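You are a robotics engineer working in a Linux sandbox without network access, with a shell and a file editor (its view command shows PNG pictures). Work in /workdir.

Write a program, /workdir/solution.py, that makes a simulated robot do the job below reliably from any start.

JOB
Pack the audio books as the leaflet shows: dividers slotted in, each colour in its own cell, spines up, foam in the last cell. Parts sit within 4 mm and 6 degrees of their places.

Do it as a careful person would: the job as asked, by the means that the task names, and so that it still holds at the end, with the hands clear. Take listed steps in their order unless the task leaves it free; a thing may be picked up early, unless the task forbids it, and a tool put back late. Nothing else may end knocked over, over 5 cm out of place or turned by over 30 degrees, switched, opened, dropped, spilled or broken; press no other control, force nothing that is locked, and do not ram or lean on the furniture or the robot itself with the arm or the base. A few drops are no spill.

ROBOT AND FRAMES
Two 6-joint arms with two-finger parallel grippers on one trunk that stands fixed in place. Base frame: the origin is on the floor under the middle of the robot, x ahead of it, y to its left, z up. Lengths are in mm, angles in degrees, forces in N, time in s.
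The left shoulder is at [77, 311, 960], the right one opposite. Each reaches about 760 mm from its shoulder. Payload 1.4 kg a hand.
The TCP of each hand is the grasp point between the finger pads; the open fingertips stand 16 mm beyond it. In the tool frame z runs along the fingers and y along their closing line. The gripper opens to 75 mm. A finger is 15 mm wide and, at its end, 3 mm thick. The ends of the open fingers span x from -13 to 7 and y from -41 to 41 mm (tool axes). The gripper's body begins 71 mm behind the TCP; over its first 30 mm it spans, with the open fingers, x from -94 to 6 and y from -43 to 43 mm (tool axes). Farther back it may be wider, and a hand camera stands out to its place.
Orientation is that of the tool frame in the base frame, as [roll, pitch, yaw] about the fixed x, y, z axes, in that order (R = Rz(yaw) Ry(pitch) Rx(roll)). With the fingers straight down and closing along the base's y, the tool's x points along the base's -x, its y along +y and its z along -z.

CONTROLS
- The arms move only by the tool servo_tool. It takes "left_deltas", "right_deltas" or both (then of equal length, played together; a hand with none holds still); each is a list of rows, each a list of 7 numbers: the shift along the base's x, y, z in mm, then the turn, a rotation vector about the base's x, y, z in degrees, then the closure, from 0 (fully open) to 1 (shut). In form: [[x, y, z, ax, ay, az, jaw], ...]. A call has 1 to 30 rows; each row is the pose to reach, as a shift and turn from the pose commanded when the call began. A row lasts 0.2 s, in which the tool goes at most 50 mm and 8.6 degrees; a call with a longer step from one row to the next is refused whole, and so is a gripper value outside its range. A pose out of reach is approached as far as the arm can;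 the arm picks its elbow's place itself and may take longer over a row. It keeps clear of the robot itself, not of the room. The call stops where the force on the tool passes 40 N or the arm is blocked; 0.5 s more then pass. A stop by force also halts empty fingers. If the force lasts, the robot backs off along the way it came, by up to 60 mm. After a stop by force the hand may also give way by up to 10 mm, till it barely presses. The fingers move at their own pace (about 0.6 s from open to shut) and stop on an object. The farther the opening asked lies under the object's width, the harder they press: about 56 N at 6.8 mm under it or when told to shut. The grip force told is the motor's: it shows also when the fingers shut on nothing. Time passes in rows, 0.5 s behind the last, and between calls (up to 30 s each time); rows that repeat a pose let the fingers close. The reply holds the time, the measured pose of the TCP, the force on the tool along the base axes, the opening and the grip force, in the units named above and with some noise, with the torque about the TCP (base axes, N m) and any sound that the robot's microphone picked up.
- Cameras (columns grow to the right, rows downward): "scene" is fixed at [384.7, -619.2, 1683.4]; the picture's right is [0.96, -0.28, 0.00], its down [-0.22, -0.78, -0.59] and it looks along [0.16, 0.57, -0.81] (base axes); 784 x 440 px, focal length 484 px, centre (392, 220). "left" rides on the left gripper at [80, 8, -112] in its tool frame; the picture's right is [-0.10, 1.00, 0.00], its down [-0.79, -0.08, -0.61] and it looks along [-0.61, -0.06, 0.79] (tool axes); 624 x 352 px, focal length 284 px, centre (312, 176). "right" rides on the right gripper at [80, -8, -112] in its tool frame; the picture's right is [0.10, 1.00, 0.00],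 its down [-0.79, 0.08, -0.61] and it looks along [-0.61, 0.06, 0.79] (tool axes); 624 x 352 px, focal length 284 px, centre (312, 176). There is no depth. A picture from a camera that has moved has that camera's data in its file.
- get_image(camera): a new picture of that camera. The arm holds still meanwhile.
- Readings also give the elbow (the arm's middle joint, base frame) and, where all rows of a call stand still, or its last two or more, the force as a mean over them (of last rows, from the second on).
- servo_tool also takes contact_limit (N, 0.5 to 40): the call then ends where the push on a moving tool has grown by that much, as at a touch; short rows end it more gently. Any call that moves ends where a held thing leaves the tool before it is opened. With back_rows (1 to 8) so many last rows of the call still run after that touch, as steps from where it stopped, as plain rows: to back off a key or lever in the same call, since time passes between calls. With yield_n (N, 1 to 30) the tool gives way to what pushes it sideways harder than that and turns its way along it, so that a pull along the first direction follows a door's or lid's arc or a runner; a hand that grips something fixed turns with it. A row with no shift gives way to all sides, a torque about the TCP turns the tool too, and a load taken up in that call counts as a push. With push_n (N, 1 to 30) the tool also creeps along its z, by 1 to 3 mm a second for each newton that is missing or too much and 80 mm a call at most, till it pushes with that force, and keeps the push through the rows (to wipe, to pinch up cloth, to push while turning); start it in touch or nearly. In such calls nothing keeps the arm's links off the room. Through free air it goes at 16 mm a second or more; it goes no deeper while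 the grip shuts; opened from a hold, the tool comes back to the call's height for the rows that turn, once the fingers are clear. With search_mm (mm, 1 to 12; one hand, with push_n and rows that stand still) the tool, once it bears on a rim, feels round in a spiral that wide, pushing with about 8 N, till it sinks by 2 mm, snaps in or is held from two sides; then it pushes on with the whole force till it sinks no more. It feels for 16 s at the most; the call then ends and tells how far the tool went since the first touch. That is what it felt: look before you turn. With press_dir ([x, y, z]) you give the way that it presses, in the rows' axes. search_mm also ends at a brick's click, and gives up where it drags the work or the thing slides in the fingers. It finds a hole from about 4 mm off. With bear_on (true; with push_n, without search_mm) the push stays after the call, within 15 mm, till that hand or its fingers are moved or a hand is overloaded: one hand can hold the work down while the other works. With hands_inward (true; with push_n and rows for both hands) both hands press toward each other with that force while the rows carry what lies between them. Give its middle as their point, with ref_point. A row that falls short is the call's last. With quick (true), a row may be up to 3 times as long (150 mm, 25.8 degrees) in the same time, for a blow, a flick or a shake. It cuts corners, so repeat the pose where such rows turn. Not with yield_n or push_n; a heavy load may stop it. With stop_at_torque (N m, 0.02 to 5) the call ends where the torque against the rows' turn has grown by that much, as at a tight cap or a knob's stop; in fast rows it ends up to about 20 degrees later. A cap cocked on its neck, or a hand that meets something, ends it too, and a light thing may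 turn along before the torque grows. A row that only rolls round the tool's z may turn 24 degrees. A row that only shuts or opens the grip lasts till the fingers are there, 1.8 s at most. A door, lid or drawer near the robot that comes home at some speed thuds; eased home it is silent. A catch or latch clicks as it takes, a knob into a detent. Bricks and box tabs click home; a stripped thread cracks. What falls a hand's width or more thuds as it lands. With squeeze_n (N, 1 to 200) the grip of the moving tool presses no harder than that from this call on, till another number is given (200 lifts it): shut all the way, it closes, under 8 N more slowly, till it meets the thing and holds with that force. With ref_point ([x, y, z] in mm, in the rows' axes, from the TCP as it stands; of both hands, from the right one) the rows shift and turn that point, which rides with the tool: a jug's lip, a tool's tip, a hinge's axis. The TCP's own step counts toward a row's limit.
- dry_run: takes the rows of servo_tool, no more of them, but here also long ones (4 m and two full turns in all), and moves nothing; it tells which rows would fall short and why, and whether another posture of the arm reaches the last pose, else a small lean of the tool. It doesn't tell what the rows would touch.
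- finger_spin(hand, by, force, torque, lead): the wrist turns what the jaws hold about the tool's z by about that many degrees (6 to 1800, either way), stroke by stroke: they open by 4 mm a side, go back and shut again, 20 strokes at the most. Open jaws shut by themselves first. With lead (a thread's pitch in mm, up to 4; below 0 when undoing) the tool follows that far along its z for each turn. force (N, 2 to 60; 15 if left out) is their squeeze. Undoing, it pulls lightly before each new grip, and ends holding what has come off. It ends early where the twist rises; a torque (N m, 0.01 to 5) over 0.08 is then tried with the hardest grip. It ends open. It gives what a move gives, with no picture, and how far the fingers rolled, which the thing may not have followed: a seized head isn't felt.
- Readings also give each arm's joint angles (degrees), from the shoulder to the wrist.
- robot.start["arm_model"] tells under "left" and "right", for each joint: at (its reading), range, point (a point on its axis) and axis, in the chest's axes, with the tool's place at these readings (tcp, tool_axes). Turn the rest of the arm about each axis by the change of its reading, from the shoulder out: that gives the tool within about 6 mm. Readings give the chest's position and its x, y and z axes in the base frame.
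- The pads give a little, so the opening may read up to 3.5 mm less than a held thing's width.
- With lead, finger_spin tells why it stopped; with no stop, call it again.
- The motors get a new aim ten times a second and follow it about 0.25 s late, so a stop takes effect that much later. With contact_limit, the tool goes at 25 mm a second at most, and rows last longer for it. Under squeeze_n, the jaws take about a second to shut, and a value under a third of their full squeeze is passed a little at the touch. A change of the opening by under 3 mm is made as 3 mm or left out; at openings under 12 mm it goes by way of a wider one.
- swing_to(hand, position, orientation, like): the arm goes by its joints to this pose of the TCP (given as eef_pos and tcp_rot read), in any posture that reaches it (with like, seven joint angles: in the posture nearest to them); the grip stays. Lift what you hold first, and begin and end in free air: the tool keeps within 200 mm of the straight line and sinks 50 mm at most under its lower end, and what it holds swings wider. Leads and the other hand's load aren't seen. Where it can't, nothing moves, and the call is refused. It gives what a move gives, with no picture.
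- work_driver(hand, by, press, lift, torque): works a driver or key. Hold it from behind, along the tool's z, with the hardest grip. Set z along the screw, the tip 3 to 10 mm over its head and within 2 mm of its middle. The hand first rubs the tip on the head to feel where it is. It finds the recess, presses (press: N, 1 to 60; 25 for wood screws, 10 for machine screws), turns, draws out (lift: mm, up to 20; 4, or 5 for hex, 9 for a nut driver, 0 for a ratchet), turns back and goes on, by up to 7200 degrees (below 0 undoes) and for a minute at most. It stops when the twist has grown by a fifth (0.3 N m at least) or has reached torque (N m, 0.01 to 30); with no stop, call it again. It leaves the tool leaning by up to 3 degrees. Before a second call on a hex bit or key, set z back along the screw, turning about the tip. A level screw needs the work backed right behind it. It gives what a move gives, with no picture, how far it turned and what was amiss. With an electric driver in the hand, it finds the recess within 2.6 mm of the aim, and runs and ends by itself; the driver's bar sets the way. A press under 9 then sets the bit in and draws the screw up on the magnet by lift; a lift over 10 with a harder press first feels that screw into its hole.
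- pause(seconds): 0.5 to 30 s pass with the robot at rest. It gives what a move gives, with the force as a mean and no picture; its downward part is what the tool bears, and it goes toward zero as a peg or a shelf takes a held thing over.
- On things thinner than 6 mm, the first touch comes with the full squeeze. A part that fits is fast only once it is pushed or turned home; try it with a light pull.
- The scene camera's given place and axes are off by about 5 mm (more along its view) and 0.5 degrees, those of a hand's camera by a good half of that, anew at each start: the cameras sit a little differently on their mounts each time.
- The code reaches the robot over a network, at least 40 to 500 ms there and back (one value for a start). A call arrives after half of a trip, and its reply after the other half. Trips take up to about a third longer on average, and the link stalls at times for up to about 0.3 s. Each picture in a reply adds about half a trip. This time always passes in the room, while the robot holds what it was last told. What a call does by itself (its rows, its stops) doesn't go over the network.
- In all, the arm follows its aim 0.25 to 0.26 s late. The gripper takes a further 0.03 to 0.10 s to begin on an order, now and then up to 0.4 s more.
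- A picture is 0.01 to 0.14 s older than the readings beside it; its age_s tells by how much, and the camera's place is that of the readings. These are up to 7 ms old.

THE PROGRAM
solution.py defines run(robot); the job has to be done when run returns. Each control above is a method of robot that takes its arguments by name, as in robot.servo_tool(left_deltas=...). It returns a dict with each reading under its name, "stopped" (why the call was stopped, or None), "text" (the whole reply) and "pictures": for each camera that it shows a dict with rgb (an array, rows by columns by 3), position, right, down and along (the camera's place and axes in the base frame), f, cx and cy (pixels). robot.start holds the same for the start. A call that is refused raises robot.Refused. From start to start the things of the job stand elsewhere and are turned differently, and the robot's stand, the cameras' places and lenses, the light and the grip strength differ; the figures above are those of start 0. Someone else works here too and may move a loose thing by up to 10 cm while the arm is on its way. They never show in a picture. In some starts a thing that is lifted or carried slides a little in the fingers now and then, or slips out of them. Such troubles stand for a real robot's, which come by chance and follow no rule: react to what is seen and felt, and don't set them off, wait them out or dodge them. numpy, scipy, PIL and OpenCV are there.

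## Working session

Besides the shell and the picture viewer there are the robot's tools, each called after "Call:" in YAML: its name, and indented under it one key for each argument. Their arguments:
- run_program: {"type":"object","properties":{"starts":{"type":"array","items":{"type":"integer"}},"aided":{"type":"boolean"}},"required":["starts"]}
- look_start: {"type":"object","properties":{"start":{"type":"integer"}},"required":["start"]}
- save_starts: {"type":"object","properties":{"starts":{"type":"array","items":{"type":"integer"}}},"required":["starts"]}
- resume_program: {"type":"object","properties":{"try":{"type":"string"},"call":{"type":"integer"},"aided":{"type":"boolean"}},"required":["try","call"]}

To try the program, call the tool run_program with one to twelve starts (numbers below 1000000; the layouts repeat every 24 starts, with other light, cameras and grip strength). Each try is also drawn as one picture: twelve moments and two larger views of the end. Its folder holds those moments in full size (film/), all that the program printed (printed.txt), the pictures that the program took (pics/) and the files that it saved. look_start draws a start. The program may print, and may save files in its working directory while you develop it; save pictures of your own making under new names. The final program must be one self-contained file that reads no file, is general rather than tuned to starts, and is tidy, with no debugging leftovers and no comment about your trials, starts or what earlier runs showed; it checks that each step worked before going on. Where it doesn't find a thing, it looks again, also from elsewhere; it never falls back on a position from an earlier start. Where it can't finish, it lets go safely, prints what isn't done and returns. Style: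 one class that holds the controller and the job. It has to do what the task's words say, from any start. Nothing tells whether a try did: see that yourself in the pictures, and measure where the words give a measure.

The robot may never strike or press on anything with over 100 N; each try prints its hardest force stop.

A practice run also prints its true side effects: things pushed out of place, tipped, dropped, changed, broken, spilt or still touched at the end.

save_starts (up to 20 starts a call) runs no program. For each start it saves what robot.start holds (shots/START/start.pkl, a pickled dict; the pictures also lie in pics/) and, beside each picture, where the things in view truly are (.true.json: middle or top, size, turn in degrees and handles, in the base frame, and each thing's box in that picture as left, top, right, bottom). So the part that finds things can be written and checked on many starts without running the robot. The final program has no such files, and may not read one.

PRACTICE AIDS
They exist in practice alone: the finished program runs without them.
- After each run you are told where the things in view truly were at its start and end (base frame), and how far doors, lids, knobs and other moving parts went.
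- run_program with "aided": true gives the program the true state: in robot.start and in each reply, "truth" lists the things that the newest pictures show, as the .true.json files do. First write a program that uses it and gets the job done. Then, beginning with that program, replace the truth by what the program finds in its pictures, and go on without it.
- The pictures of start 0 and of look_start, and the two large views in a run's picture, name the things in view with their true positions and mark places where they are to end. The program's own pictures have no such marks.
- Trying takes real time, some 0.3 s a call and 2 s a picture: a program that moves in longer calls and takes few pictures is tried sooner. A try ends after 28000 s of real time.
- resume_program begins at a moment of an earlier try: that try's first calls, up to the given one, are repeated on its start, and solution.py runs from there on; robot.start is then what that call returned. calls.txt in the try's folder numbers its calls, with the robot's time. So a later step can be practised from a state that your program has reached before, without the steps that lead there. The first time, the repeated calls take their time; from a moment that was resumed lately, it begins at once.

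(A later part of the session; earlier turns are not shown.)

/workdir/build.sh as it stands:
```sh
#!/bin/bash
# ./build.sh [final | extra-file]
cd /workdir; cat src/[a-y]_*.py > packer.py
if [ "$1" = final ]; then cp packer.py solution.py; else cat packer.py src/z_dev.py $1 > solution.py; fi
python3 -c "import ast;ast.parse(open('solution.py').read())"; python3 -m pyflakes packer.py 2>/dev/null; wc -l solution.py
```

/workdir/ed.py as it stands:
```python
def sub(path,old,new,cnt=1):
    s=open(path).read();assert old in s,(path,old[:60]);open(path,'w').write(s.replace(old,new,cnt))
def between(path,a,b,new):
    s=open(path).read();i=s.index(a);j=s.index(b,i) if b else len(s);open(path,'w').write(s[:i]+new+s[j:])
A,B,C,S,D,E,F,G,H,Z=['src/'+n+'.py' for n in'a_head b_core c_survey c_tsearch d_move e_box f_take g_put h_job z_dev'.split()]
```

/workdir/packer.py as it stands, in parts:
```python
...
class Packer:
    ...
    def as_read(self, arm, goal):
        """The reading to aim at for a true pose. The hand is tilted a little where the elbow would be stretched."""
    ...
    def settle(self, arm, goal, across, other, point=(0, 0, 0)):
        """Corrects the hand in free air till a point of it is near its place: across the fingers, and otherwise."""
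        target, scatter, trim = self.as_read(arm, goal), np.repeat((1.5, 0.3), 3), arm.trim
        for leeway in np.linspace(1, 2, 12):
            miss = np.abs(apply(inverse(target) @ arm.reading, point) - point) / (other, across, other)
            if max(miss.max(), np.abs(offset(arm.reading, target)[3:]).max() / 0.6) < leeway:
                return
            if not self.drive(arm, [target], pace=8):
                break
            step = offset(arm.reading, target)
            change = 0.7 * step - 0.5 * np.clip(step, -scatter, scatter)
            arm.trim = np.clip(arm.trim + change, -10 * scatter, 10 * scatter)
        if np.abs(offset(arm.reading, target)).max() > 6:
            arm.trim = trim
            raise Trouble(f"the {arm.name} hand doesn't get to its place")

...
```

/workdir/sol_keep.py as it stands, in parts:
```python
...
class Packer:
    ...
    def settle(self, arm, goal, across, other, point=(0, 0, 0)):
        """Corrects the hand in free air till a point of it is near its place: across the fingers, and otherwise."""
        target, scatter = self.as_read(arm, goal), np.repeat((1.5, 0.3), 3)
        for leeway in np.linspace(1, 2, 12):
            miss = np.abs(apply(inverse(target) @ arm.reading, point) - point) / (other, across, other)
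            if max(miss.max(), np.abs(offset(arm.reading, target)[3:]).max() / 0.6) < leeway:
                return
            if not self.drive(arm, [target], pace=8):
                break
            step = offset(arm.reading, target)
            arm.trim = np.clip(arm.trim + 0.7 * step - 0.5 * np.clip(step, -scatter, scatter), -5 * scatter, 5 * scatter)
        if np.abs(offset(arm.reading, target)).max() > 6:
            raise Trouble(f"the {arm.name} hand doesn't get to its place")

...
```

```bash
cd /workdir && cat src/g_put.py
```

```text
    # ------------------------------------------------------------ putting parts in

    def goal(self, part, arm=None):
        """A part's place in the box. The comb's x axis points away from the hand that packs it."""
        turn = -90 * (arm or self.arms[0]).side if part.kind == "comb" else 0
        return pose((*part.spot, FLOOR), (0, 0, turn))

    def way_in(self, part, arm):
        """The poses in the box that a part goes through.

        It comes slanting, so that its near lower corner enters first. Then that corner is
        drawn against the near side and the part is levelled, which brings the far corner in.
        """
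        half, rim, tall = SIZES[part.kind][0] / 2, RIM - FLOOR, SIZES["cassette"][2]
        upper, lower = part.lanes

        def at(inward, aside, height, slant):
            return self.goal(part, arm) @ pose((inward - half, aside, height), (0, -slant, 0)) @ pose((half, 0, 0))

        if part.kind in DIVIDERS:
            slant = np.degrees(9 / half)
            return Record(over=at(1, 0, rim + 30, slant), aim=at(1, 0, rim + 4, slant), across=0.5,
                          corner=[at(1, 0, rim - 9, slant)],
                          level=[at(-1.5, 0, rim - 9, slant), at(-1.5, 0, rim - 13, 0)])
        return Record(over=at(5, upper, tall + 34, 8), aim=at(5, upper, tall + 5, 8), across=1.0,
                      corner=[at(5, upper, tall - 5, 8), at(5, lower, rim + 6, 8), at(5, lower, rim - 12, 8)],
                      level=[at(-4, lower, rim - 12, 8), at(-4, lower, rim - 22, 0)])

    def hand_for(self, part, place):
        """The hand's pose that brings the part it holds to this place in the box."""
        return self.frame(self.box) @ place @ self.relative(part.parent, part)

    def depths(self, part):
        """How far the near and the far end of a part's lower edge are below the box's rim."""
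        half = SIZES[part.kind][0] / 2
        return RIM - apply(self.relative(part, self.box), [(-half, 0, 0), (half, 0, 0)])[:, 2]

    def views_of_box(self, arm):
        """Measures the box from the side and with the working hand's camera, and returns both views."""
        self.loosen(self.box, STANDING * 0.5)
        side, own = self.snap(self.other(arm).camera), self.snap(arm.camera)
        self.check(side, self.box)
        self.fit(own, self.family(self.box))
        return side, own

    def watch(self, part, slide=2.0):
        """Measures the box and the part in the hand. The view that shows more of the part is used first."""
        side, own = self.views_of_box(part.parent)
        for view in (side, own) if part.kind == "cross" else (own, side):
            self.measure_load(part, view, slide)
            slide = 0

    def measure_load(self, part, view, slide=1.0):
        """Fits a held part, which may have slid between the fingers by about this much."""
        hand = self.relative(part.parent, part)
        across = np.abs(hand[:3, 1])
        play = np.r_[1.02 - across, 0.03 + 0.8 * across]
        self.loosen(part, slide * play, hand[:3, 3])
        match = self.fit(view, [part])
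        if match < MATCH:
            match = self.fit_loosely(view, [part], [(part, 8 * play, hand[:3, 3])])
        if match < MATCH + 0.04 and view.camera.parent is not part.parent:
            match = self.fit_loosely(view, [part], [(part, 18 * play, hand[:3, 3])], least=0.5)
        return match

    def put_in(self, part):
        arm, divider = part.parent, part.kind in DIVIDERS
        way = self.way_in(part, arm)

        def follow(places, pace=4.0):
            self.glide(arm, [self.hand_for(part, place) for place in places], pace)

        def corner():
            return apply(self.relative(part, arm), (-SIZES[part.kind][0] / 2, 0, 0))

        self.stand_by(self.other(arm), part)
        # A cross divider passes the cassettes askew, as it would be out of reach if it fell between their rows.
        passing = part.kind == "cross" and abs(self.relative(arm, self.box)[1, 3]) > 200
        self.travel(arm, self.hand_for(part, way.over), askew=-25 * arm.side * passing)
        self.stand_by(self.other(arm), part)
        self.watch(part)
        if not self.well_held(part):
            raise Trouble(f"the {part.name} has slid between the fingers")
        self.settle(arm, self.hand_for(part, way.aim), way.across, 1.5, corner())
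        follow(way.corner)
        if self.depths(part)[0] < 4.5:
            self.wiggle(arm, corner(), 3, 0, 7)
        self.watch(part, slide=1.0)
        if self.depths(part)[0] < 4:
            self.loosen(part, (5, 0, 0, 0, 0, 0))
            raise Trouble(f"the {part.name} caught on the rim")
        follow(way.level, pace=3)
        self.watch(part, slide=1.0)
        if divider and self.depths(part).min() < 6:
            self.wiggle(arm, corner(), 1, 1.2, 6)
            self.watch(part, slide=1.0)
        if self.depths(part).min() < (5 if divider else 14):
            raise Trouble(f"the far end of the {part.name} doesn't go in")
        self.lower(part)

    def lower(self, part):
        """Lowers a part as far as the fingers have room, and works it free where it catches."""
        arm, place = part.parent, self.goal(part, part.parent) @ pose((0, 0, 1))
        tips = apply(place @ self.relative(arm, part), hand_hulls(0)[0])[:, 2].min()
        if part.kind not in DIVIDERS:
            hemmed = any(other.kind not in DIVIDERS and self.sits(other)
                         and np.all(np.abs(other.spot - part.spot) < 35) for other in self.parts)
            level = FLOOR + SIZES["cassette"][2] if hemmed else RIM
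            place = moved(place, (0, 0, max(level + 7 - tips, 0)))
        for _ in range(3):
            if self.glide(arm, [self.hand_for(part, place)]) < 4:
                break
            self.wiggle(arm, np.zeros(3), 2.5, 0.5, 6)
        self.watch(part, slide=1.0)
        if RIM - place[2, 3] - self.depths(part).min() > 14:
            raise Trouble(f"the {part.name} doesn't go down")

    def let_go(self, part):
        arm = part.parent
        self.reset(part, self.box, self.goal(part, arm), np.zeros(6))
        self.set_jaws(arm, max(SIZES[part.kind][1] + 8, 16))
        self.rise(arm, 60)
        self.inspect(part, arm)

    def inspect(self, part, arm):
        """Measures how a part sits in the box. One whose end rests on the rim is lost."""
        goal, half = self.goal(part, arm), SIZES[part.kind][0] / 2
        self.reset(part, self.box, goal, (1, 1, 2.5, 1.5, 1.5, 0.4))
        side, own = self.views_of_box(arm)
        seated = [self.fit(view, [part], least=np.inf) for view in (side, own)]
        kept, tilted = (self.mean.copy(), self.covariance.copy()), []
        for end in (-1, 1):
            turn = (0, end * np.degrees(np.arcsin((RIM - FLOOR) / 2 / half)), 0)
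            self.reset(part, self.box, goal @ pose((end * half, 0, 0), turn) @ pose((-end * half, 0, 0)),
                       (4, 1, 3, 1.5, 3, 0.4))
            tilted.append(self.fit(side, [part], least=np.inf))
        part.place, (self.mean, self.covariance), part.match = goal, kept, np.fmax(*seated)
        if not part.match > 0.3 or np.fmax(*tilted) > max(seated[0], 0.35) + 0.12:
            self.lose(part)

    def sits(self, part):
        """Whether a part is in its place, whichever of its ends points where. A cassette may be on either side."""
        if part.lost or part.spot is None or part.parent in self.arms:
            return False
        place, middle = self.relative(part, self.box), (0, 0, SIZES[part.kind][2] / 2)
        miss = np.abs(apply(place, middle) - middle - (*part.cell, FLOOR)) - (0, 9.4 * (part.kind == "cassette"), 0)
        turn = (inverse(self.goal(part)) @ place)[:3, :3]
        return min(abs(turn[0, 0]), turn[2, 2]) > np.cos(np.radians(7)) and np.all(np.abs(miss) < (4, 3.8, 5.5))

    def press(self, part, arm):
        """Pushes on the top of a part with the shut fingers."""
        for along, tilt in SPOTS[part.kind]:
            top = hand_pose((along / 2, 0, SIZES[part.kind][2] + finger_drop(tilt)), 0, tilt)
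            hand = self.frame(self.box) @ self.goal(part, arm) @ top
            if self.reaches(arm, moved(hand, (0, 0, 45))):
                break
        self.travel(arm, moved(hand, (0, 0, 45)), 4)
        self.settle(arm, moved(hand, (0, 0, 28)), 1.5, 3)
        self.glide(arm, [moved(hand, (0, 0, -8))], pace=3)
        self.rise(arm, 60)
        self.inspect(part, arm)
```

```bash
cd /workdir && cat src/h_job.py src/e_box.py; cat s3.sh; cat src/z_dev.py
```

```text
    # ------------------------------------------------------------ the job

    def stages(self):
        """Gives each part its place in the box, and returns the leaflet's steps as lists of parts."""
        comb = [part for part in self.parts if part.kind == "comb"]
        crosses = sorted((part for part in self.parts if part.kind == "cross"), key=lambda part: -self.ground(part)[1])
        for part, y in zip(comb + crosses, (0, PITCH, 0, -PITCH)):
            part.cell = part.spot = np.array([0, y])
        contents = []
        for row, x in ((BACK_ROW, 58), (FRONT_ROW, -58)):
            for colour, y in zip(row, PITCH * np.array([1.5, 0.5, -0.5, -1.5])):
                for part in self.parts:
                    if part.colour == colour:
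                        part.cell = part.spot = -self.label_side * np.array([x, y])
                        contents.append(part)
        return comb, crosses, contents[:-1], contents[-1:]

    def mates(self, part):
        """The other cassette of the same colour, if it is in its place."""
        return [other for other in self.parts if other is not part and other.colour == part.colour
                and other.kind == "cassette" and self.sits(other)]

    def choose_spot(self, part):
        """The cassettes of a pair are set against the two sides of their cell.

        The lanes tell how far beside its spot a part passes the tops of its neighbours, and the rim.
        """
        side, lanes = self.label_side * (part.kind == "cassette"), np.array([-5, -5])
        for mate in self.mates(part):
            side, lanes = np.sign(part.cell[1] - self.relative(mate, self.box)[1, 3]), np.array([0, -3.3])
        part.spot, part.lanes = part.cell + (0, 10.3 * side), side * lanes

    def pack(self, part):
        """Takes a part from wherever it is to its place, and checks that it sits there."""
        self.empty_hands(keep=part)
        self.bring_box(leeway=(30, 35, 10))
        self.choose_spot(part)
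        if part.lost:
            self.search(part)
        if self.sits(part):
            return
        self.fetch(part)
        arm = part.parent
        self.put_in(part)
        self.let_go(part)
        if not (part.lost or self.sits(part)):
            self.press(part, arm)
        if not self.sits(part):
            self.lose(part)
            raise Trouble(f"the {part.name} doesn't sit in its place")

    def pack_stage(self, parts):
        """Packs these parts. One that fails waits for the others; what is in its cell is then looked at again."""
        for _ in range(4):
            for part in sorted(parts, key=lambda part: not part.lost):
                try:
                    if not self.sits(part):
                        self.persist(self.pack, part, tries=10 if part.kind in DIVIDERS else 4)
                except Trouble as trouble:
                    print("Left for later:", trouble)
                    if part.parent in self.arms:
                        for mate in self.mates(part):
                            self.lose(mate)
                    self.persist(self.clear_hands)
        if not all(map(self.sits, parts)):
            raise Trouble("a step of the leaflet can't be finished")

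    def check_contents(self):
        """Looks at the packed box from two sides. What isn't seen in its place is lost."""
        self.find_holders()
        parts = [part for part in self.parts if part.kind not in DIVIDERS]
        matches = np.zeros(len(parts))
        for arm in self.arms:
            self.park(self.other(arm))
            view = self.look_at(arm, self.ground(self.box), distance=270)
            self.check(view, self.box)
            for number, part in enumerate(parts):
                self.loosen(part, (0.5, 0.5, 2, 1, 1, 0.2))
                matches[number] = np.fmax(matches[number], self.fit(view, [part]))
        for part, match in zip(parts, matches):
            if match < 0.3 or not self.sits(part):
                self.lose(part)

    def empty_hands(self, keep=None):
        for arm in self.arms:
            if self.load(arm) not in (None, keep):
                self.find_holders()
                self.set_down(self.load(arm))

    def clear_hands(self):
        self.back_off()
        self.empty_hands()

    def run(self):
        try:
            self.persist(self.survey)
            self.persist(self.read_label, tries=6)
            stages = self.stages()
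            for parts in stages:
                self.pack_stage(parts)
            self.persist(self.check_contents)
            for parts in stages:
                self.pack_stage(parts)
        except Trouble as trouble:
            print("Stopping:", trouble)
        try:
            self.persist(self.clear_hands)
            for arm in self.arms:
                self.persist(self.park, arm)
        except Trouble as trouble:
            print("The hands aren't clear:", trouble)
        missing = [part.name for part in self.parts if not self.sits(part)]
        if missing or not self.parts:
            print("Not packed:", ", ".join(missing) or "everything")
        else:
            print("The box is packed.")


def run(robot):
    Packer(robot).run()
    # ------------------------------------------------------------ bringing the box within reach

    def work_place(self):
        """Between the racks, as near the robot and its middle as the room there allows."""
        left, right = (self.ground(rack) for rack in self.racks)
        spare = RACK_HALF[1] + BOX_HALF[1] + 18
        return np.array([max((left[0] + right[0]) / 2 - 45, 410), np.clip(0, right[1] + spare, left[1] - spare), 0])

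    def box_route(self, goal):
        """Poses that take the box to the goal, clear of other things and no farther out than it stands."""
        start, count = self.ground(self.box), 4000
        shares = np.sort(self.random.uniform(size=(count, 2, 1)), axis=1)
        detours = self.random.normal(size=(count, 2, 3)) * (35, 30, 15) * np.linspace(0, 1.3, count)[:, None, None]
        nodes = [np.tile(start, (count, 1)), *(start + shares * (goal - start) + detours).swapaxes(0, 1),
                 np.tile(goal, (count, 1))]
        ways = np.concatenate([np.linspace(a, b, 8, axis=1) for a, b in zip(nodes, nodes[1:])], axis=1)
        gaps = np.min([clearance(ways, BOX_HALF, self.ground(thing), footprint(thing.shape))
                       for thing in self.standing() if thing.parent is None and thing is not self.box], axis=0)
        turn = np.radians(ways[..., 2])
        extent = np.abs(np.cos(turn)) * BOX_HALF[0] + np.abs(np.sin(turn)) * BOX_HALF[1]
        far, near = ways[..., 0] + extent, ways[..., 0] - extent
        beyond = np.maximum(far - np.maximum(far[:, :1], far[:, -1:] + 40),
                            np.minimum(near[:, :1], near[:, -1:]) - near)
        lengths = np.linalg.norm(np.diff(ways, axis=1) * (1, 1, 2), axis=2)
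        tolls = 1 + np.maximum(30 - gaps, 0) ** 2 / 50 + np.maximum(beyond, 0) ** 2 / 10
        best = np.sum(tolls[:, 1:] * lengths, axis=1).argmin()
        run = np.r_[0, np.cumsum(lengths[best])]
        marks = np.linspace(0, run[-1], int(run[-1] / 35) + 2)
        route = np.transpose([np.interp(marks, run, column) for column in ways[best].T])
        return [pose((x, y, TABLE), (0, 0, yaw)) for x, y, yaw in route]

    def wall_grip(self, poses):
        """The hand and its grip on a wall with which the box gets farthest along these poses."""
        middle = np.array(BOX_HALF) - (WALL + LINER) / 2
        spots = [(x, side * middle[1], 0) for x in (-75, -25, 25, 75) for side in (-1, 1)]
        spots += [(side * middle[0], y, 90) for y in (-58, -20, 20, 58) for side in (-1, 1)]
        options = []
        for arm, (x, y, way), back in itertools.product(self.arms, spots, (0, 180)):
            for tilt in (10, 20, 30, 38, 45):
                grip = hand_pose((x, y, RIM - 24 + finger_drop(tilt)), way + back, tilt)
                if self.load(arm) or not self.reaches(arm, moved(poses[0] @ grip, (0, 0, 55))):
                    continue
                steps = len(list(itertools.takewhile(
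                    lambda place: self.reaches(arm, moved(place @ grip, (0, 0, 25))), poses)))
                options.append((steps - tilt / 60 - np.hypot(x, y) / 100, steps, arm, grip))
        for _, steps, arm, grip in sorted(options, key=lambda option: -option[0])[:40]:
            hands = [place @ grip for place in poses[:steps]]
            swept = [apply(hand, hand_points(44)) for hand in hands[::2] + hands[-1:]]
            if (steps > 1 and self.room_for(np.vstack(swept), self.box) > 5
                    and self.can_run(arm, [moved(hands[0], (0, 0, 55)), *hands, moved(hands[-1], (0, 0, 55))])):
                return arm, grip, steps
        return None

    def bring_box(self, leeway):
        """Slides the box to the work place, with as many grips as that takes and as its walls allow."""
        for _ in range(6):
            self.find_holders()
            if abs(self.ground(self.box)[2]) > 90 and self.label_side is None:
                self.reframe(self.box, pose(turn=(0, 0, 180)))
            goal = self.work_place()
            if np.all(np.abs(self.ground(self.box) - goal) < leeway):
                return
            poses = self.box_route(goal)
            choice = self.wall_grip(poses)
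            if choice is None:
                return
            arm, grip, steps = choice
            self.park(self.other(arm))
            self.slide_box(arm, grip, poses[:steps])

    def slide_box(self, arm, grip, poses):
        self.travel(arm, moved(poses[0] @ grip, (0, 0, 55)), 44)
        self.check(self.snap(arm.camera), self.box)
        hand = self.frame(self.box) @ grip
        self.settle(arm, moved(hand, (0, 0, 34)), 3, 4)
        if self.glide(arm, [hand]) > 12 or not abs(self.close(arm) - WALL - LINER) < 4:
            self.lose(self.box)
            raise Trouble("the fingers missed the box's wall")
        self.attach(self.box, arm)
        grip, middle = inverse(self.box.place), self.box.place[:3, 3]
        for place in poses[1:]:
            self.push(arm, place @ grip, 4, middle, tries=5 if place is poses[-1] else 1, pace=10)
        x, y, yaw = self.ground(self.box)
        self.reset(self.box, None, pose((x, y, TABLE), (0, 0, yaw)), STANDING * 7)
        self.drive(arm, [arm.reading])
        self.set_jaws(arm, 44)
        self.rise(arm, 60)
        view = self.look_from(arm, hand_pose((x - 90, y + arm.side * 40, TABLE + 215), -arm.side * 10, 12))
        self.check(view, self.box)

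    def read_label(self):
        """Notes on which end of the box its grey label is: -1 for the one that faces the robot."""
        self.bring_box(leeway=(9, 9, 3))
        arm = self.arms[0]
        self.stand_by(self.other(arm))
        x, y, yaw = self.ground(self.box)
        view = self.look_from(arm, hand_pose((x - 120, y + 20, TABLE + 170), yaw, 8))
        self.check(view, self.box)
        warmth = []
        for ys in (np.linspace(-35, 35, 15), np.r_[-80:-58:3, 58:80:3]):
            points = [(-BOX_HALF[0], y, z) for y in ys for z in range(26, 40, 3)]
            pixels = project(view, apply(self.relative(self.box, arm.camera), points))
            warmth.append(np.median(look_up(hue(view.rgb).sum(2)[None], pixels)))
        self.label_side = -1 if warmth[0] < warmth[1] - 0.2 else 1

#!/bin/bash
for d in runs/$1_start*; do echo "${d#runs/}: $(grep -E '^(Trying|Left for|Stopping|Not packed|The box|The hands|Traceback|HANDOVER|DRAG|REGRIP|SETDOWN)' $d/log.txt | sed -E 's/^Trying again: the //; s/ out of the fingers//; s/(SETDOWN|HANDOVER|REGRIP|DRAG \w+) (\w+).*/\1 \2/; s/ cassette//; s/The box is packed./OK/' | uniq -c | sed -E 's/^ +1 //; s/^ +//' | tr '\n' ';' | cut -c1-${2:-600})"; done


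# ---- dev hooks
import pickle,sys,types,time,os,traceback,gzip
np.set_printoptions(precision=1,suppress=True,linewidth=200)
_m=types.ModuleType('packer_rec');sys.modules['packer_rec']=_m;_m.Record=Record;Record.__module__='packer_rec'
_n=[0,0,0];_snap=Packer.snap;_fit=Packer.fit;_refine=Packer.refine;_last=[]
def _snap2(self,camera):
    v=_snap(self,camera);_n[0]+=1;v.id=_n[0];return v
def _refine2(self,*a):
    r=_refine(self,*a);_last.append(r);return r
def _save(view):
    if not hasattr(view,'saved'):
        view.saved=1;cv2.imwrite(f'view{view.id:03d}.png',np.dstack([view.rgb[...,::-1].astype(np.uint8),255-view.hidden.astype(np.uint8)]))
    return Record(**{k_:v for k_,v in view.__dict__.items() if k_ in('camera','focal','centre','id','eye')})
def _st(self): return {k_:v for k_,v in self.__dict__.items() if k_!='robot'}
def _fit2(self,view,things,*a,**k):
    _n[1]+=1
    with gzip.open(f'fit{_n[1]:03d}.pkl','wb',1) as f: pickle.dump((_st(self),_save(view),things,a,k),f)
    _last.clear();m=_fit(self,view,things,*a,**k);r=max(_last,key=lambda r:r.score) if _last else None
    print(f'      fit {_n[1]} view {view.id} {view.camera.name} {things[0].kind}x{len(things)} m={m:.2f}',f'z={np.linalg.norm(r.guess):.1f}' if hasattr(r,'guess') else '')
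    return m
Packer.snap=_snap2;Packer.fit=_fit2;Packer.refine=_refine2
def _after(name,text):
    old=getattr(Packer,name)
    def new(self,*a,**k):
        r=old(self,*a,**k);t=text(self,r,*a,**k)
        if t: print(t)
        return r
    setattr(Packer,name,new)
def _held(s,arm):
    p=s.load(arm)
    if p is None or p is s.box: return ''
    h=SIZES[p.kind][0]/2;return ' '.join(map(str,apply(s.relative(p,s.box),[(-h,0,0),(h,0,0)])))
_after('watch',lambda s,r,p,**k:f'   seen {_held(s,p.parent)} in hand {twist(s.relative(p.parent,p))} #{s.robot.n}')
for _w in('settle','wiggle','glide','shift'): _after(_w,lambda s,r,arm,*a,_w=_w,**k:_held(s,arm) and f'   {_w} {_held(s,arm)} #{s.robot.n}')
_after('inspect',lambda s,r,p,arm:f'INSPECT {p.name} m={p.match:.2f} {twist(inverse(s.goal(p,arm))@s.relative(p,s.box))} {s.sits(p)} #{s.robot.n}')
def _opt(r): return f'{r.arm.name} at={r.hand[:3,3]} tilt={np.degrees(np.arcsin(r.hand[0,2])):.0f} lean={r.lean} roll={r.roll} open={r.opening:.0f} serves={r.serves} cost={r.cost:.0f}'
_after('choose_grip',lambda s,r,p:f'GRIP {p.name} '+(f'{_opt(r)} #{s.robot.n}' if r else 'none'))
_after('hand_over',lambda s,r,p:f'HANDOVER {p.name} {_opt(p.grip)} #{s.robot.n}')
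_after('regrip',lambda s,r,p:f'REGRIP {p.name} {_opt(p.grip)} #{s.robot.n}')
_after('set_down',lambda s,r,p:f'SETDOWN {p.name} {twist(s.frame(p))} #{s.robot.n}')
_after('check_contents',lambda s,r:'FINAL '+' | '.join(f'{p.colour[:3]} {p.match:.2f} {int(p.lost)} {twist(inverse(s.goal(p))@s.relative(p,s.box))[:3]}' for p in s.parts))
_after('drag',lambda s,r,p:f'DRAG {r} {p.name} to {twist(s.frame(p))[:3]} #{s.robot.n}')
_after('close',lambda s,r,arm,*a:f'   closed {r}')
_after('wall_grip',lambda s,r,poses:'WALL none' if r is None else f'WALL {r[0].name} {twist(r[1])} {r[2]}/{len(poses)} from {s.ground(s.box)} #{s.robot.n}')
_after('read_label',lambda s,r:f'LABEL {s.label_side} box {s.ground(s.box)} #{s.robot.n}')
_after('survey',lambda s,r:f'SURVEY box {s.ground(s.box)} foam {s.ground(s.foam)} {s.foam.match:.2f} '+' '.join(p.colour[:3] for p in s.parts))
_after('best_place',lambda s,r,v,t,*a,**k:f'   place {t.kind} {r[0][:2,3]} {heading(r[0]):.0f} {r[1]:.2f}')
_after('locate',lambda s,r,p,*a:f'FOUND {r>SIZES[p.kind][0]} {r:.0f} {p.name} {twist(s.frame(p))} m={p.match:.2f}')
_drive=Packer.drive
def _drive2(s,arm,aims,pace=40.,rest=1):
    r=_drive(s,arm,aims,pace,rest)
    if sys._getframe(1).f_code.co_name=='settle': print('      try',twist(inverse(aims[-1])@arm.reading),arm.trim)
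    return r
Packer.drive=_drive2
def _dump(s,r,part,centre):
    _n[2]+=1
    with gzip.open(f'search{_n[2]:02d}.pkl','wb',1) as f: pickle.dump((_st(s),[_save(v) for v in r],part,centre,s.robot.truth),f)
    return f'SEARCH {_n[2]} {part.name} {centre}'
_after('search_views',_dump)
class _Tap:
    def __init__(s,r): s.r=r;s.start=r.start;s.Refused=r.Refused;s.n=0;s.truth=None
    def __getattr__(s,name):
        def call(**k):
            rep=getattr(s.r,name)(**k);s.n+=1;s.truth=rep.get('truth',s.truth)
            if name=='get_image' and 'truth' in rep: open('truth.txt','a').write(repr((s.n,k['camera'],rep['truth']))+'\n')
            if name=='servo_tool':
                odd=[l for l in rep['text'].split('\n') if not l.startswith(('clock','left_','right_','chest','stops so far')) and 'allow a turn' not in l]
                if odd or rep['stopped']: print('   !! call',s.n,rep['clock'],' | '.join(odd)[:170],[rep[a+'_eef_pos'] for a in('left','right') if a+'_deltas' in k])
            return rep
        return call
def _main(P): P.run()
#EXTRA
def run(robot):
    with open('log.txt','w',buffering=1) as f:
        old=sys.stdout;sys.stdout=f
        try: _main(Packer(_Tap(robot)))
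        except Exception: traceback.print_exc(file=f)
        finally: sys.stdout=old
```

```bash
cd /workdir && cat src/f_take.py
```

```text
    # ------------------------------------------------------------ taking parts

    def close(self, arm, squeeze=200):
        """Shuts the fingers and returns the width of what is between them."""
        self.set_jaws(arm, 0, squeeze_n=squeeze)
        arm.held = arm.width
        return arm.width

    def packing_slack(self, arm, part, grip):
        """The arm's slack on the way into the part's place with this grip."""
        way = self.way_in(part, arm)
        places = way.over, way.level[-1], self.goal(part, arm)
        return min(self.slack(arm, self.frame(self.box) @ place @ grip) for place in places)

    def top_grips(self, part, arm, leans=(0,), fits=((BITE, 19),)):
        """Grips over a part's top edge, each with its cost and whether it serves for packing the part."""
        size = SIZES[part.kind]
        ends = [(end * (size[0] / 2 - 12), tilt) for end in (-1, 1) for tilt in (5, 20, 35)]
        for along, tilt in (*SPOTS[part.kind], *ends):
            slack = -9
            if (along, tilt) in SPOTS[part.kind]:
                slack = self.packing_slack(arm, part, top_grip(size, along, tilt)[0])
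            for turn, lean, (bite, spare) in itertools.product((0, 180), leans, fits):
                steep = abs(lean) > (20 if part.kind == "foam" else 45)
                serves = slack > -1 and bite > 10 and not steep
                hand, opening = top_grip(size, along, tilt, lean, bite, spare)
                cost = tilt + 2 * abs(lean) + 5 * (BITE - bite) + 3 * (19 - spare)
                yield Record(arm=arm, turn=pose(turn=(0, 0, turn)), side=pose(), size=size, roll=0, lean=lean,
                             slant=steep * lean * (0.6 if part.kind == "foam" else 1),
                             bite=bite, hand=hand, opening=opening, serves=serves, source=None,
                             cost=cost + (8 * max(7 - slack, 0) if serves else 150))

    @staticmethod
    def other_grips(part, arm):
        """Grips on a part that has fallen over. They leave room for the other hand to take it by its top."""
        alongs, fits = (0, -30, 30), ((16, 19), (9, 8))
        if part.kind in DIVIDERS:
            alongs, fits = (0, -30, 30, -55, 55), ((14, 19), (14, 8), (8, 8), (2, 19), (2, 8))
        for roll, along, tilt, turn in itertools.product((90, -90, 180), alongs, range(0, 41, 8), (0, 180)):
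            side, size = rolled(part.kind, roll)
            for bite, spare in fits:
                hand, opening = top_grip(size, along, tilt, 0, bite, spare)
                yield Record(arm=arm, turn=pose(turn=(0, 0, turn)), side=side, size=size, roll=roll, lean=0, slant=0,
                             bite=bite, hand=hand, opening=opening, serves=False, source=None,
                             cost=280 + (2 + 4 * (bite < 8)) * tilt + abs(along) + 5 * (BITE - bite) - spare)

    def choose_grip(self, part):
        """The plainest grip on the part where it is. One that also serves for packing it is preferred."""
        place, options, best = self.frame(part), [], None
        leans = (12, 22, 30, 38, *{"cassette": (), "foam": (44, 50)}.get(part.kind, (50, 60)))
        for arm in self.arms:
            options += self.top_grips(part, arm, (0, *leans, *np.negative(leans)),
                                      ((BITE, 19), (BITE, 8), (12, 8), (7, 8)))
            options += self.other_grips(part, arm)
        for option in options:
            option.style = option.arm.name, option.roll, np.sign(option.lean), option.bite
            option.cost += 20 * part.failed.count(option.style) ** 2
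        for option in sorted(options, key=lambda option: option.cost):
            if best and option.cost >= best.cost:
                break
            arm, width, block_ = option.arm, option.size[1], place @ option.turn @ option.side
            hand = block_ @ option.hand
            if hand[2, 2] > -0.4 or block_[2, 2] < 0.25:
                continue
            shape = hand_points(option.opening)
            room = self.room_for(apply(hand, shape), part)
            slack = self.slack(arm, hand) if room > 0 else 0
            if slack > 0:
                slack = min(slack, self.slack(arm, moved(hand, (0, 0, 90))) + 2)
                room = min(room, *(self.room_for(apply(self.over(part, option, up, option.turn), shape), part)
                                   for up in (20, 55)),
                           *(self.room_for(apply(hand, hand_points(gap)), part) + 1
                             for gap in np.arange(min(width, option.opening - 8), option.opening, 8)))
            option.cost += 8 * max(7 - slack, 0) + 10 * max(2.5 - room, 0)
            if (min(slack, room) > 0 and (not best or option.cost < best.cost)
                    and (not option.roll or self.plan_handover(part, arm, option.side @ option.hand, width))):
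                best = option
        return best

    def take(self, part):
        """Picks a part up from where it stands or lies."""
        choice = self.choose_grip(part)
        if choice is None:
            freed = self.drag(part) or self.make_room(part)
            self.lose(part)
            raise (Trouble if freed else Postponed)(f"the {part.name} can't be gripped where it is")
        arm, holder = choice.arm, part.parent
        self.reframe(part, choice.turn)
        self.stand_by(self.other(arm), part, self.ground(part))
        self.travel(arm, self.over(part, choice, 55), choice.opening)
        self.loosen(part, (0.5, 0.3, 0.1, 0.3, 0.1, 0.2) if holder else (2, 2, 1, 1, 0.5, 1))
        view = self.snap(arm.camera)
        # A poor match is put down to the holder first and, once that has been found again, to the part.
        if holder and not part.suspect:
            part.suspect = True
            self.check(view, holder)
        else:
            self.measure(view, self.family(holder) if holder else self.standing())
        part.suspect = False
        if part.match < 0.3:
            self.lose(part)
            raise Trouble(f"the {part.name} isn't where it was")
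        lean = np.degrees(np.arcsin(self.frame(part)[2, 1]))
        if part.kind in DIVIDERS and abs(lean) < 11 and choice.opening > 20 and not choice.lean:
            # The fingers right a divider that leans in its slot: held slanting, it jams between the rails.
            self.reframe(part, pose((0, 0, 7), (-lean, 0, 0)) @ pose((0, 0, -7)))
        choice.source = self.frame(part)
        try:
            self.line_up(part, choice)
            self.grip(part, choice)
            self.lift(part, holder)
        except Trouble:
            part.failed += [choice.style] * (not part.lost)
            self.lose(part)
            raise

    def lift(self, part, holder):
        """Lifts a gripped part. If the hand stays too low, the part is stuck in its holder, and is put back."""
        arm, start = part.parent, self.frame(part.parent)
        self.rise(arm)
        if part.kind in DIVIDERS and holder and self.headroom(arm, self.frame(arm)) > 18:
            self.glide(arm, [start])
            self.lose(holder)
            raise Trouble(f"the {part.name} is stuck in the {holder.name}")

    def drag(self, part):
        """Draws a part that lies flat to where there is more room, with the fingertips pressed on it.

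        Returns whether there was such a place.
        """
        place, (_, thickness, height) = self.frame(part), SIZES[part.kind]
        if abs(place[2, 1]) < 0.9:
            return False
        top = apply(place, (0, np.sign(place[2, 1]) * thickness / 2, height / 2))
        arm, points = self.nearest_arm(top), apply(place, edge_points(part.shape, 8).point)
        x, y = top[:2] - arm.pivots[0, :2]
        hands = [hand_pose(top + (0, 0, finger_drop(tilt)), np.degrees(np.arctan2(y, x)) + turn, tilt)
                 for tilt in range(0, 61, 10) for turn in (0, -30, 30, -60, 60)]
        hands = [hand for hand in hands if self.reaches(arm, moved(hand, (0, 0, 40)), 3)
                 and self.room_for(apply(hand, hand_points(8)), part) > 2]
        edge = min(points[:, 0].min(), *(self.ground(rack)[0] - RACK_HALF[0] for rack in self.racks))
        tight = min(self.room_for(points + (0, 0, 3), part), 0) - 1

        def merit(step):
            far = max(np.linalg.norm(top[:2] + step[:2] - arm.pivots[0, :2]) - 520, 0)
            return min(self.room_for(points + step + (0, 0, 30), part), 30) - far / 3 - np.linalg.norm(step) / 25

        def free(step):
            return (points[:, 0].min() + step[0] >= edge and self.room_for(points + step + (0, 0, 3), part) > tight
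                    and self.room_for(apply(hands[0], hand_points(8)) + step, part) > 1
                    and self.reaches(arm, moved(hands[0], step), 3))

        steps = [step for angle in np.radians(np.arange(0, 360, 15)) if hands for step in itertools.takewhile(
            free, np.outer(np.arange(12, 190, 12), (np.cos(angle), np.sin(angle), 0)))]
        step = max(steps, key=merit, default=np.zeros(3))
        if merit(step) < merit(np.zeros(3)) + 3:
            return False
        self.park(self.other(arm))
        self.travel(arm, moved(hands[0], (0, 0, 40)), 8)
        self.settle(arm, moved(hands[0], (0, 0, 15)), 4, 4)
        self.reset(part, None, moved(place, step), np.zeros(6))
        part.lost = True
        self.glide(arm, [moved(hands[0], (0, 0, -PRESS)), moved(hands[0], step - (0, 0, PRESS)),
                         moved(hands[0], step + (0, 0, 15))], pace=6)
        self.rise(arm)
        return True

    def make_room(self, part):
        """Sets aside a part of a later step that keeps the fingers from this one. Returns whether there was one."""
        points = apply(self.frame(part), edge_points(part.shape, 5).point)
        later = ("cassette", "foam") if part.kind in DIVIDERS else ("foam",)
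        costs = {other: self.distance(points, other) for other in self.standing()
                 if other.kind in later and other is not part}
        neighbours = [other for other in costs if costs[other] < 30 and self.choose_grip(other)]
        for other in neighbours:
            other.lost = True
            choice = self.choose_grip(part)
            other.lost = False
            costs[other] += choice.cost if choice else 1000
        if neighbours:
            self.persist(self.clear_away, min(neighbours, key=costs.get))
        return bool(neighbours)

    def clear_away(self, part):
        if part.lost:
            self.search(part)
        if part.parent not in self.arms:
            self.take(part)
        self.set_down(part)

    def over(self, part, choice, distance, turn=np.eye(4)):
        """The hand's pose at this distance before a grip. A steeply leaning hand comes in slanting."""
        slant = np.radians(choice.slant)
        way = distance * np.array([0, -np.sin(slant), np.cos(slant)])
        return self.frame(part) @ turn @ choice.side @ pose(way) @ choice.hand

    def line_up(self, part, choice):
        """Brings the open fingers exactly in front of a part that has just been measured."""
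        across = np.clip((choice.opening - choice.size[1]) / 7, 0.7, 1.8)
        self.settle(choice.arm, self.over(part, choice, max(choice.bite, min(BITE, choice.size[2])) + 7), across, 3)

    def shortfall(self, part, choice):
        return (inverse(choice.side) @ self.relative(choice.arm, part) - choice.hand)[2, 3]

    def grip(self, part, choice):
        """Takes the open fingers down around a part, and shuts them."""
        arm, width = choice.arm, choice.size[1]
        self.glide(arm, [self.over(part, choice, -4 * (choice.bite < 5))])
        if self.shortfall(part, choice) > 7:
            self.wiggle(arm, np.zeros(3), 3, 0, 8)
        if self.shortfall(part, choice) > 8:
            raise Trouble(f"the fingers don't get down to the {part.name}")
        if choice.slant:
            # Steeply leaning fingers pinch the part's top edge, and turn the part to suit them as they rise.
            self.close(arm, 8 if part.kind == "foam" else 10)
            self.shift(arm, (0, 0, 40), pace=4)
            part.place = moved(part.place, (0, 0, 40))
        squeeze = 30 if part.kind == "foam" else 20 if choice.roll else 200
        if not 0.3 * width < self.close(arm, squeeze) < width + 3:
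            raise Trouble(f"the fingers missed the {part.name}")
        self.attach(part, arm)
        part.grip = choice
        if choice.roll:
            return self.loosen(part, (1, 2, 2, 4, 2, 2), inverse(part.place)[:3, 3])
        hand = inverse(part.place)
        tilt = np.degrees(np.arctan2(hand[0, 2], np.hypot(hand[1, 2], hand[2, 2])))
        spread = np.array([0.7, 0.25, 0.7, 0.3, 0.5, 0.2]) + abs(choice.lean) / 38 * np.array([3, 0.5, 6, 3, 3, 1])
        self.reset(part, arm, inverse(hand_pose(hand[:3, 3] * (1, 0, 1), 0, tilt)), spread, axes=[1, 3, 5])

    def plan_handover(self, part, giver, grip, width):
        """A grip for the other hand, and a pose in the air where it can take the part from this grip."""
        taker, own = self.other(giver), apply(grip, hand_points(width + 10))
        for choice in sorted(self.top_grips(part, taker), key=lambda option: option.cost):
            hands = [choice.turn @ pose((0, 0, up)) @ choice.hand for up in (0, 25, 90)]
            if part.kind in DIVIDERS and not choice.serves:
                break
            if min(gap_to_hand(apply(inverse(hand), own), choice.opening) for hand in hands) < 8:
                continue
            count = 3000
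            places = poses(self.random.uniform((330, -130, 0), (520, 130, 0), (count, 3)),
                           Rotation.from_quat(self.random.normal(size=(count, 4))))
            points = np.vstack([apply(hand, np.vstack(hand_hulls(OPENING))) for hand in (grip, hands[0])]
                               + [corners(part.shape)])
            places[:, 2, 3] = CRUISE + SLIDE - (places[:, 2, :3] @ points.T).min(1)
            wrists = [places @ hand @ (0, 0, -200, 1) for hand in (grip, hands[0])]
            apart = giver.side * (wrists[0][:, 1] - wrists[1][:, 1])
            lowest = np.minimum(*(wrist[:, 2] for wrist in wrists))
            facing = np.minimum(*(-(places @ hand)[:, 0, 0] + (places @ hand)[:, 0, 2] for hand in (grip, hands[0])))
            places = places[(apart > 150) & (lowest > CRUISE + 80) & (facing > 0)][:40]
            slacks = [min(self.slack(giver, place @ grip), self.slack(taker, place @ hands[0]),
                          self.slack(taker, place @ hands[2]) + 4) for place in places]
            if max(slacks, default=0) > 10:
                return choice, places[np.argmax(slacks)]
        return None

    def hand_over(self, part):
        """Passes a part to the other hand, which takes it by its top edge."""
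        giver, taker = part.parent, self.other(part.parent)
        self.park(taker)
        self.measure_load(part, self.snap(giver.camera))
        plan = self.plan_handover(part, giver, self.relative(giver, part), giver.width)
        if plan is None:
            self.set_down(part)
            raise Trouble(f"the {part.name} can't be passed to the other hand")
        choice, place = plan
        self.travel(giver, place @ self.relative(giver, part))
        self.reframe(part, choice.turn)
        try:
            self.travel(taker, self.over(part, choice, 90), choice.opening)
            self.loosen(giver, (3, 3, 3, 1, 1, 1))
            for height in (60, 40):
                self.glide(taker, [self.over(part, choice, height)], pace=10)
                self.measure_load(part, self.snap(giver.camera))
                if not self.measure_load(part, self.snap(taker.camera)) >= MATCH:
                    raise Trouble(f"the {taker.name} hand doesn't see the {part.name} in the other")
            self.line_up(part, choice)
            self.grip(part, choice)
        except Trouble:
            self.withdraw(taker, choice.opening)
            raise
        self.withdraw(giver, min(giver.width + 25, OPENING))

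    def withdraw(self, arm, opening):
        """Opens a hand in the air, draws it back along its fingers and parks it."""
        self.set_jaws(arm, opening)
        self.shift(arm, -55 * self.frame(arm)[:3, 2])
        self.park(arm)

    def free_places(self, part):
        """Where a held part may be put: between the rails of the racks' divider slots, or on the bare table."""
        arm, (length, width, _) = part.parent, part.grip.size
        lanes = [self.frame(rack) @ pose((x, side * 87, BOARD)) for rack, side in zip(self.racks, (1, -1))
                 for x in (-55, 0, 55) if width < 20 and abs(x) + length / 2 < 120]
        x, y, _ = self.ground(self.box)
        spots = np.array([(x + ahead, y + aside, -arm.side * yaw) for ahead in range(-60, 230, 10)
                          for aside in range(-170, 171, 10) for yaw in (0, 30, 60)])
        left, right = (self.ground(rack)[1] for rack in self.racks)
        gaps = np.min([clearance(spots, (length / 2, width / 2), self.ground(thing), footprint(thing.shape))
                       for thing in self.standing() if thing.parent is None], axis=0)
        costs = np.linalg.norm(spots[:, :2] - arm.pivots[0, :2], axis=1) - 6 * np.minimum(gaps, 32)
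        costs += 3 * np.abs(spots[:, 2])
        free = (gaps > 20) & (right + RACK_HALF[1] < spots[:, 1]) & (spots[:, 1] < left - RACK_HALF[1])
        places = [pose((x, y, TABLE), (0, 0, yaw)) for x, y, yaw in spots[free][np.argsort(costs[free])]] + lanes
        return [place @ inverse(part.grip.side) for place in places]

    def put_aside(self, part, opening):
        """Lowers a held part onto a free place, or else back to where it was, and opens the fingers this far."""
        arm, grip = part.parent, self.relative(part.parent, part)
        points = np.vstack([apply(grip, hand_points(opening)), edge_points(part.shape, 5).point])
        place = next((place for place in self.free_places(part)
                      if self.room_for(apply(place, points) + (0, 0, 5)) > 1
                      and min(self.slack(arm, moved(place @ grip, (0, 0, up))) for up in (0, 60)) > 6),
                     part.grip.source)
        if place is None:
            raise Trouble(f"there is no room to set the {part.name} down")
        holder = self.holder_under(place)
        place = inverse(self.frame(holder)) @ place
        self.stand_by(self.other(arm), visited=(self.frame(holder) @ place)[:3, 3])
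        self.travel(arm, moved(self.frame(holder) @ place @ grip, (0, 0, 90)))
        view = self.snap(arm.camera)
        for each in (*self.racks, self.box):
            self.check(view, each)
        self.measure_load(part, view, slide=2.0)
        hand = self.frame(holder) @ place @ self.relative(arm, part)
        self.settle(arm, moved(hand, (0, 0, 26)), 2, 4)
        self.glide(arm, [moved(hand, (0, 0, -2))], pace=4)
        self.reset(part, holder, place, (3, 2, 1, 1, 0.3, 1))
        self.set_jaws(arm, opening)

    def set_down(self, part):
        arm = part.parent
        self.put_aside(part, min(part.grip.size[1] + 20, OPENING))
        self.rise(arm)

    def regrip(self, part):
        """Rests a divider on its edge and shifts the fingers on it. It would fall over if it were let go."""
        arm = part.parent
        self.put_aside(part, 12)
        self.grip(part, min(self.top_grips(part, arm), key=lambda option: option.cost))
        self.rise(arm)

    def well_held(self, part):
        """Whether the grip on a part serves for packing it, as the part now sits between the fingers."""
        hand = self.relative(part.parent, part)
        bite = SIZES[part.kind][2] - apply(hand, hand_hulls(0)[0])[:, 2].min()
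        return (part.grip.serves and bite > 7 and abs(hand[0, 2] - part.grip.hand[0, 2]) < 0.25
                and self.packing_slack(part.parent, part, hand) > -4)

    def fetch(self, part):
        """Gets a part into a hand, in a grip that serves for packing it."""
        for _ in range(4):
            if part.parent not in self.arms:
                self.take(part)
            if self.well_held(part):
                return
            if part.grip.roll:
                self.hand_over(part)
            elif part.kind in DIVIDERS:
                self.regrip(part)
            else:
                self.set_down(part)
        raise Trouble(f"no grip on the {part.name} serves for packing it")
```

```bash
cd /workdir && cat > /tmp/e.py <<'EOF'
from ed import *
sub(D,"""        target, scatter, trim = self.as_read(arm, goal), np.repeat((1.5, 0.3), 3), arm.trim
""","""        target, scatter = self.as_read(arm, goal), np.repeat((1.5, 0.3), 3)
""",1)
sub(D,"""            arm.trim = trim
""","""            arm.trim = np.zeros(6)
""",1)
sub(G,"(5 if divider else 14)","(5 if divider else 10)",1)
EOF
PYTHONPATH=. python3 /tmp/e.py && ./build.sh && python3 lint.py packer.py; awk 'length>120' packer.py | head; grep -n "trim" src/*.py | grep -v z_dev
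```

```text
2267 solution.py
unused top []
unused methods Record ['__init__']
unused methods Trouble []
unused methods Postponed []
unused methods Packer ['__init__']
attrs never read []
long [] triple blank 0 double in class 0
src/b_core.py:142:                     states=self.add_states(self.ARM_SPREAD), trim=np.zeros(6), held=0.0)
src/d_move.py:23:                arm.command, arm.trim = arm.reading, np.zeros(6)
src/d_move.py:41:        arm.command, arm.trim = moved(arm.reading, 6 * self.inward(arm, arm.reading)), np.zeros(6)
src/d_move.py:67:            lead = rates @ (self.SAG + self.PLAY * np.clip(steps / self.JITTER, -1, 1)) + arm.trim
src/d_move.py:141:            arm.trim = np.clip(arm.trim + change, -10 * scatter, 10 * scatter)
src/d_move.py:143:            arm.trim = np.zeros(6)
```

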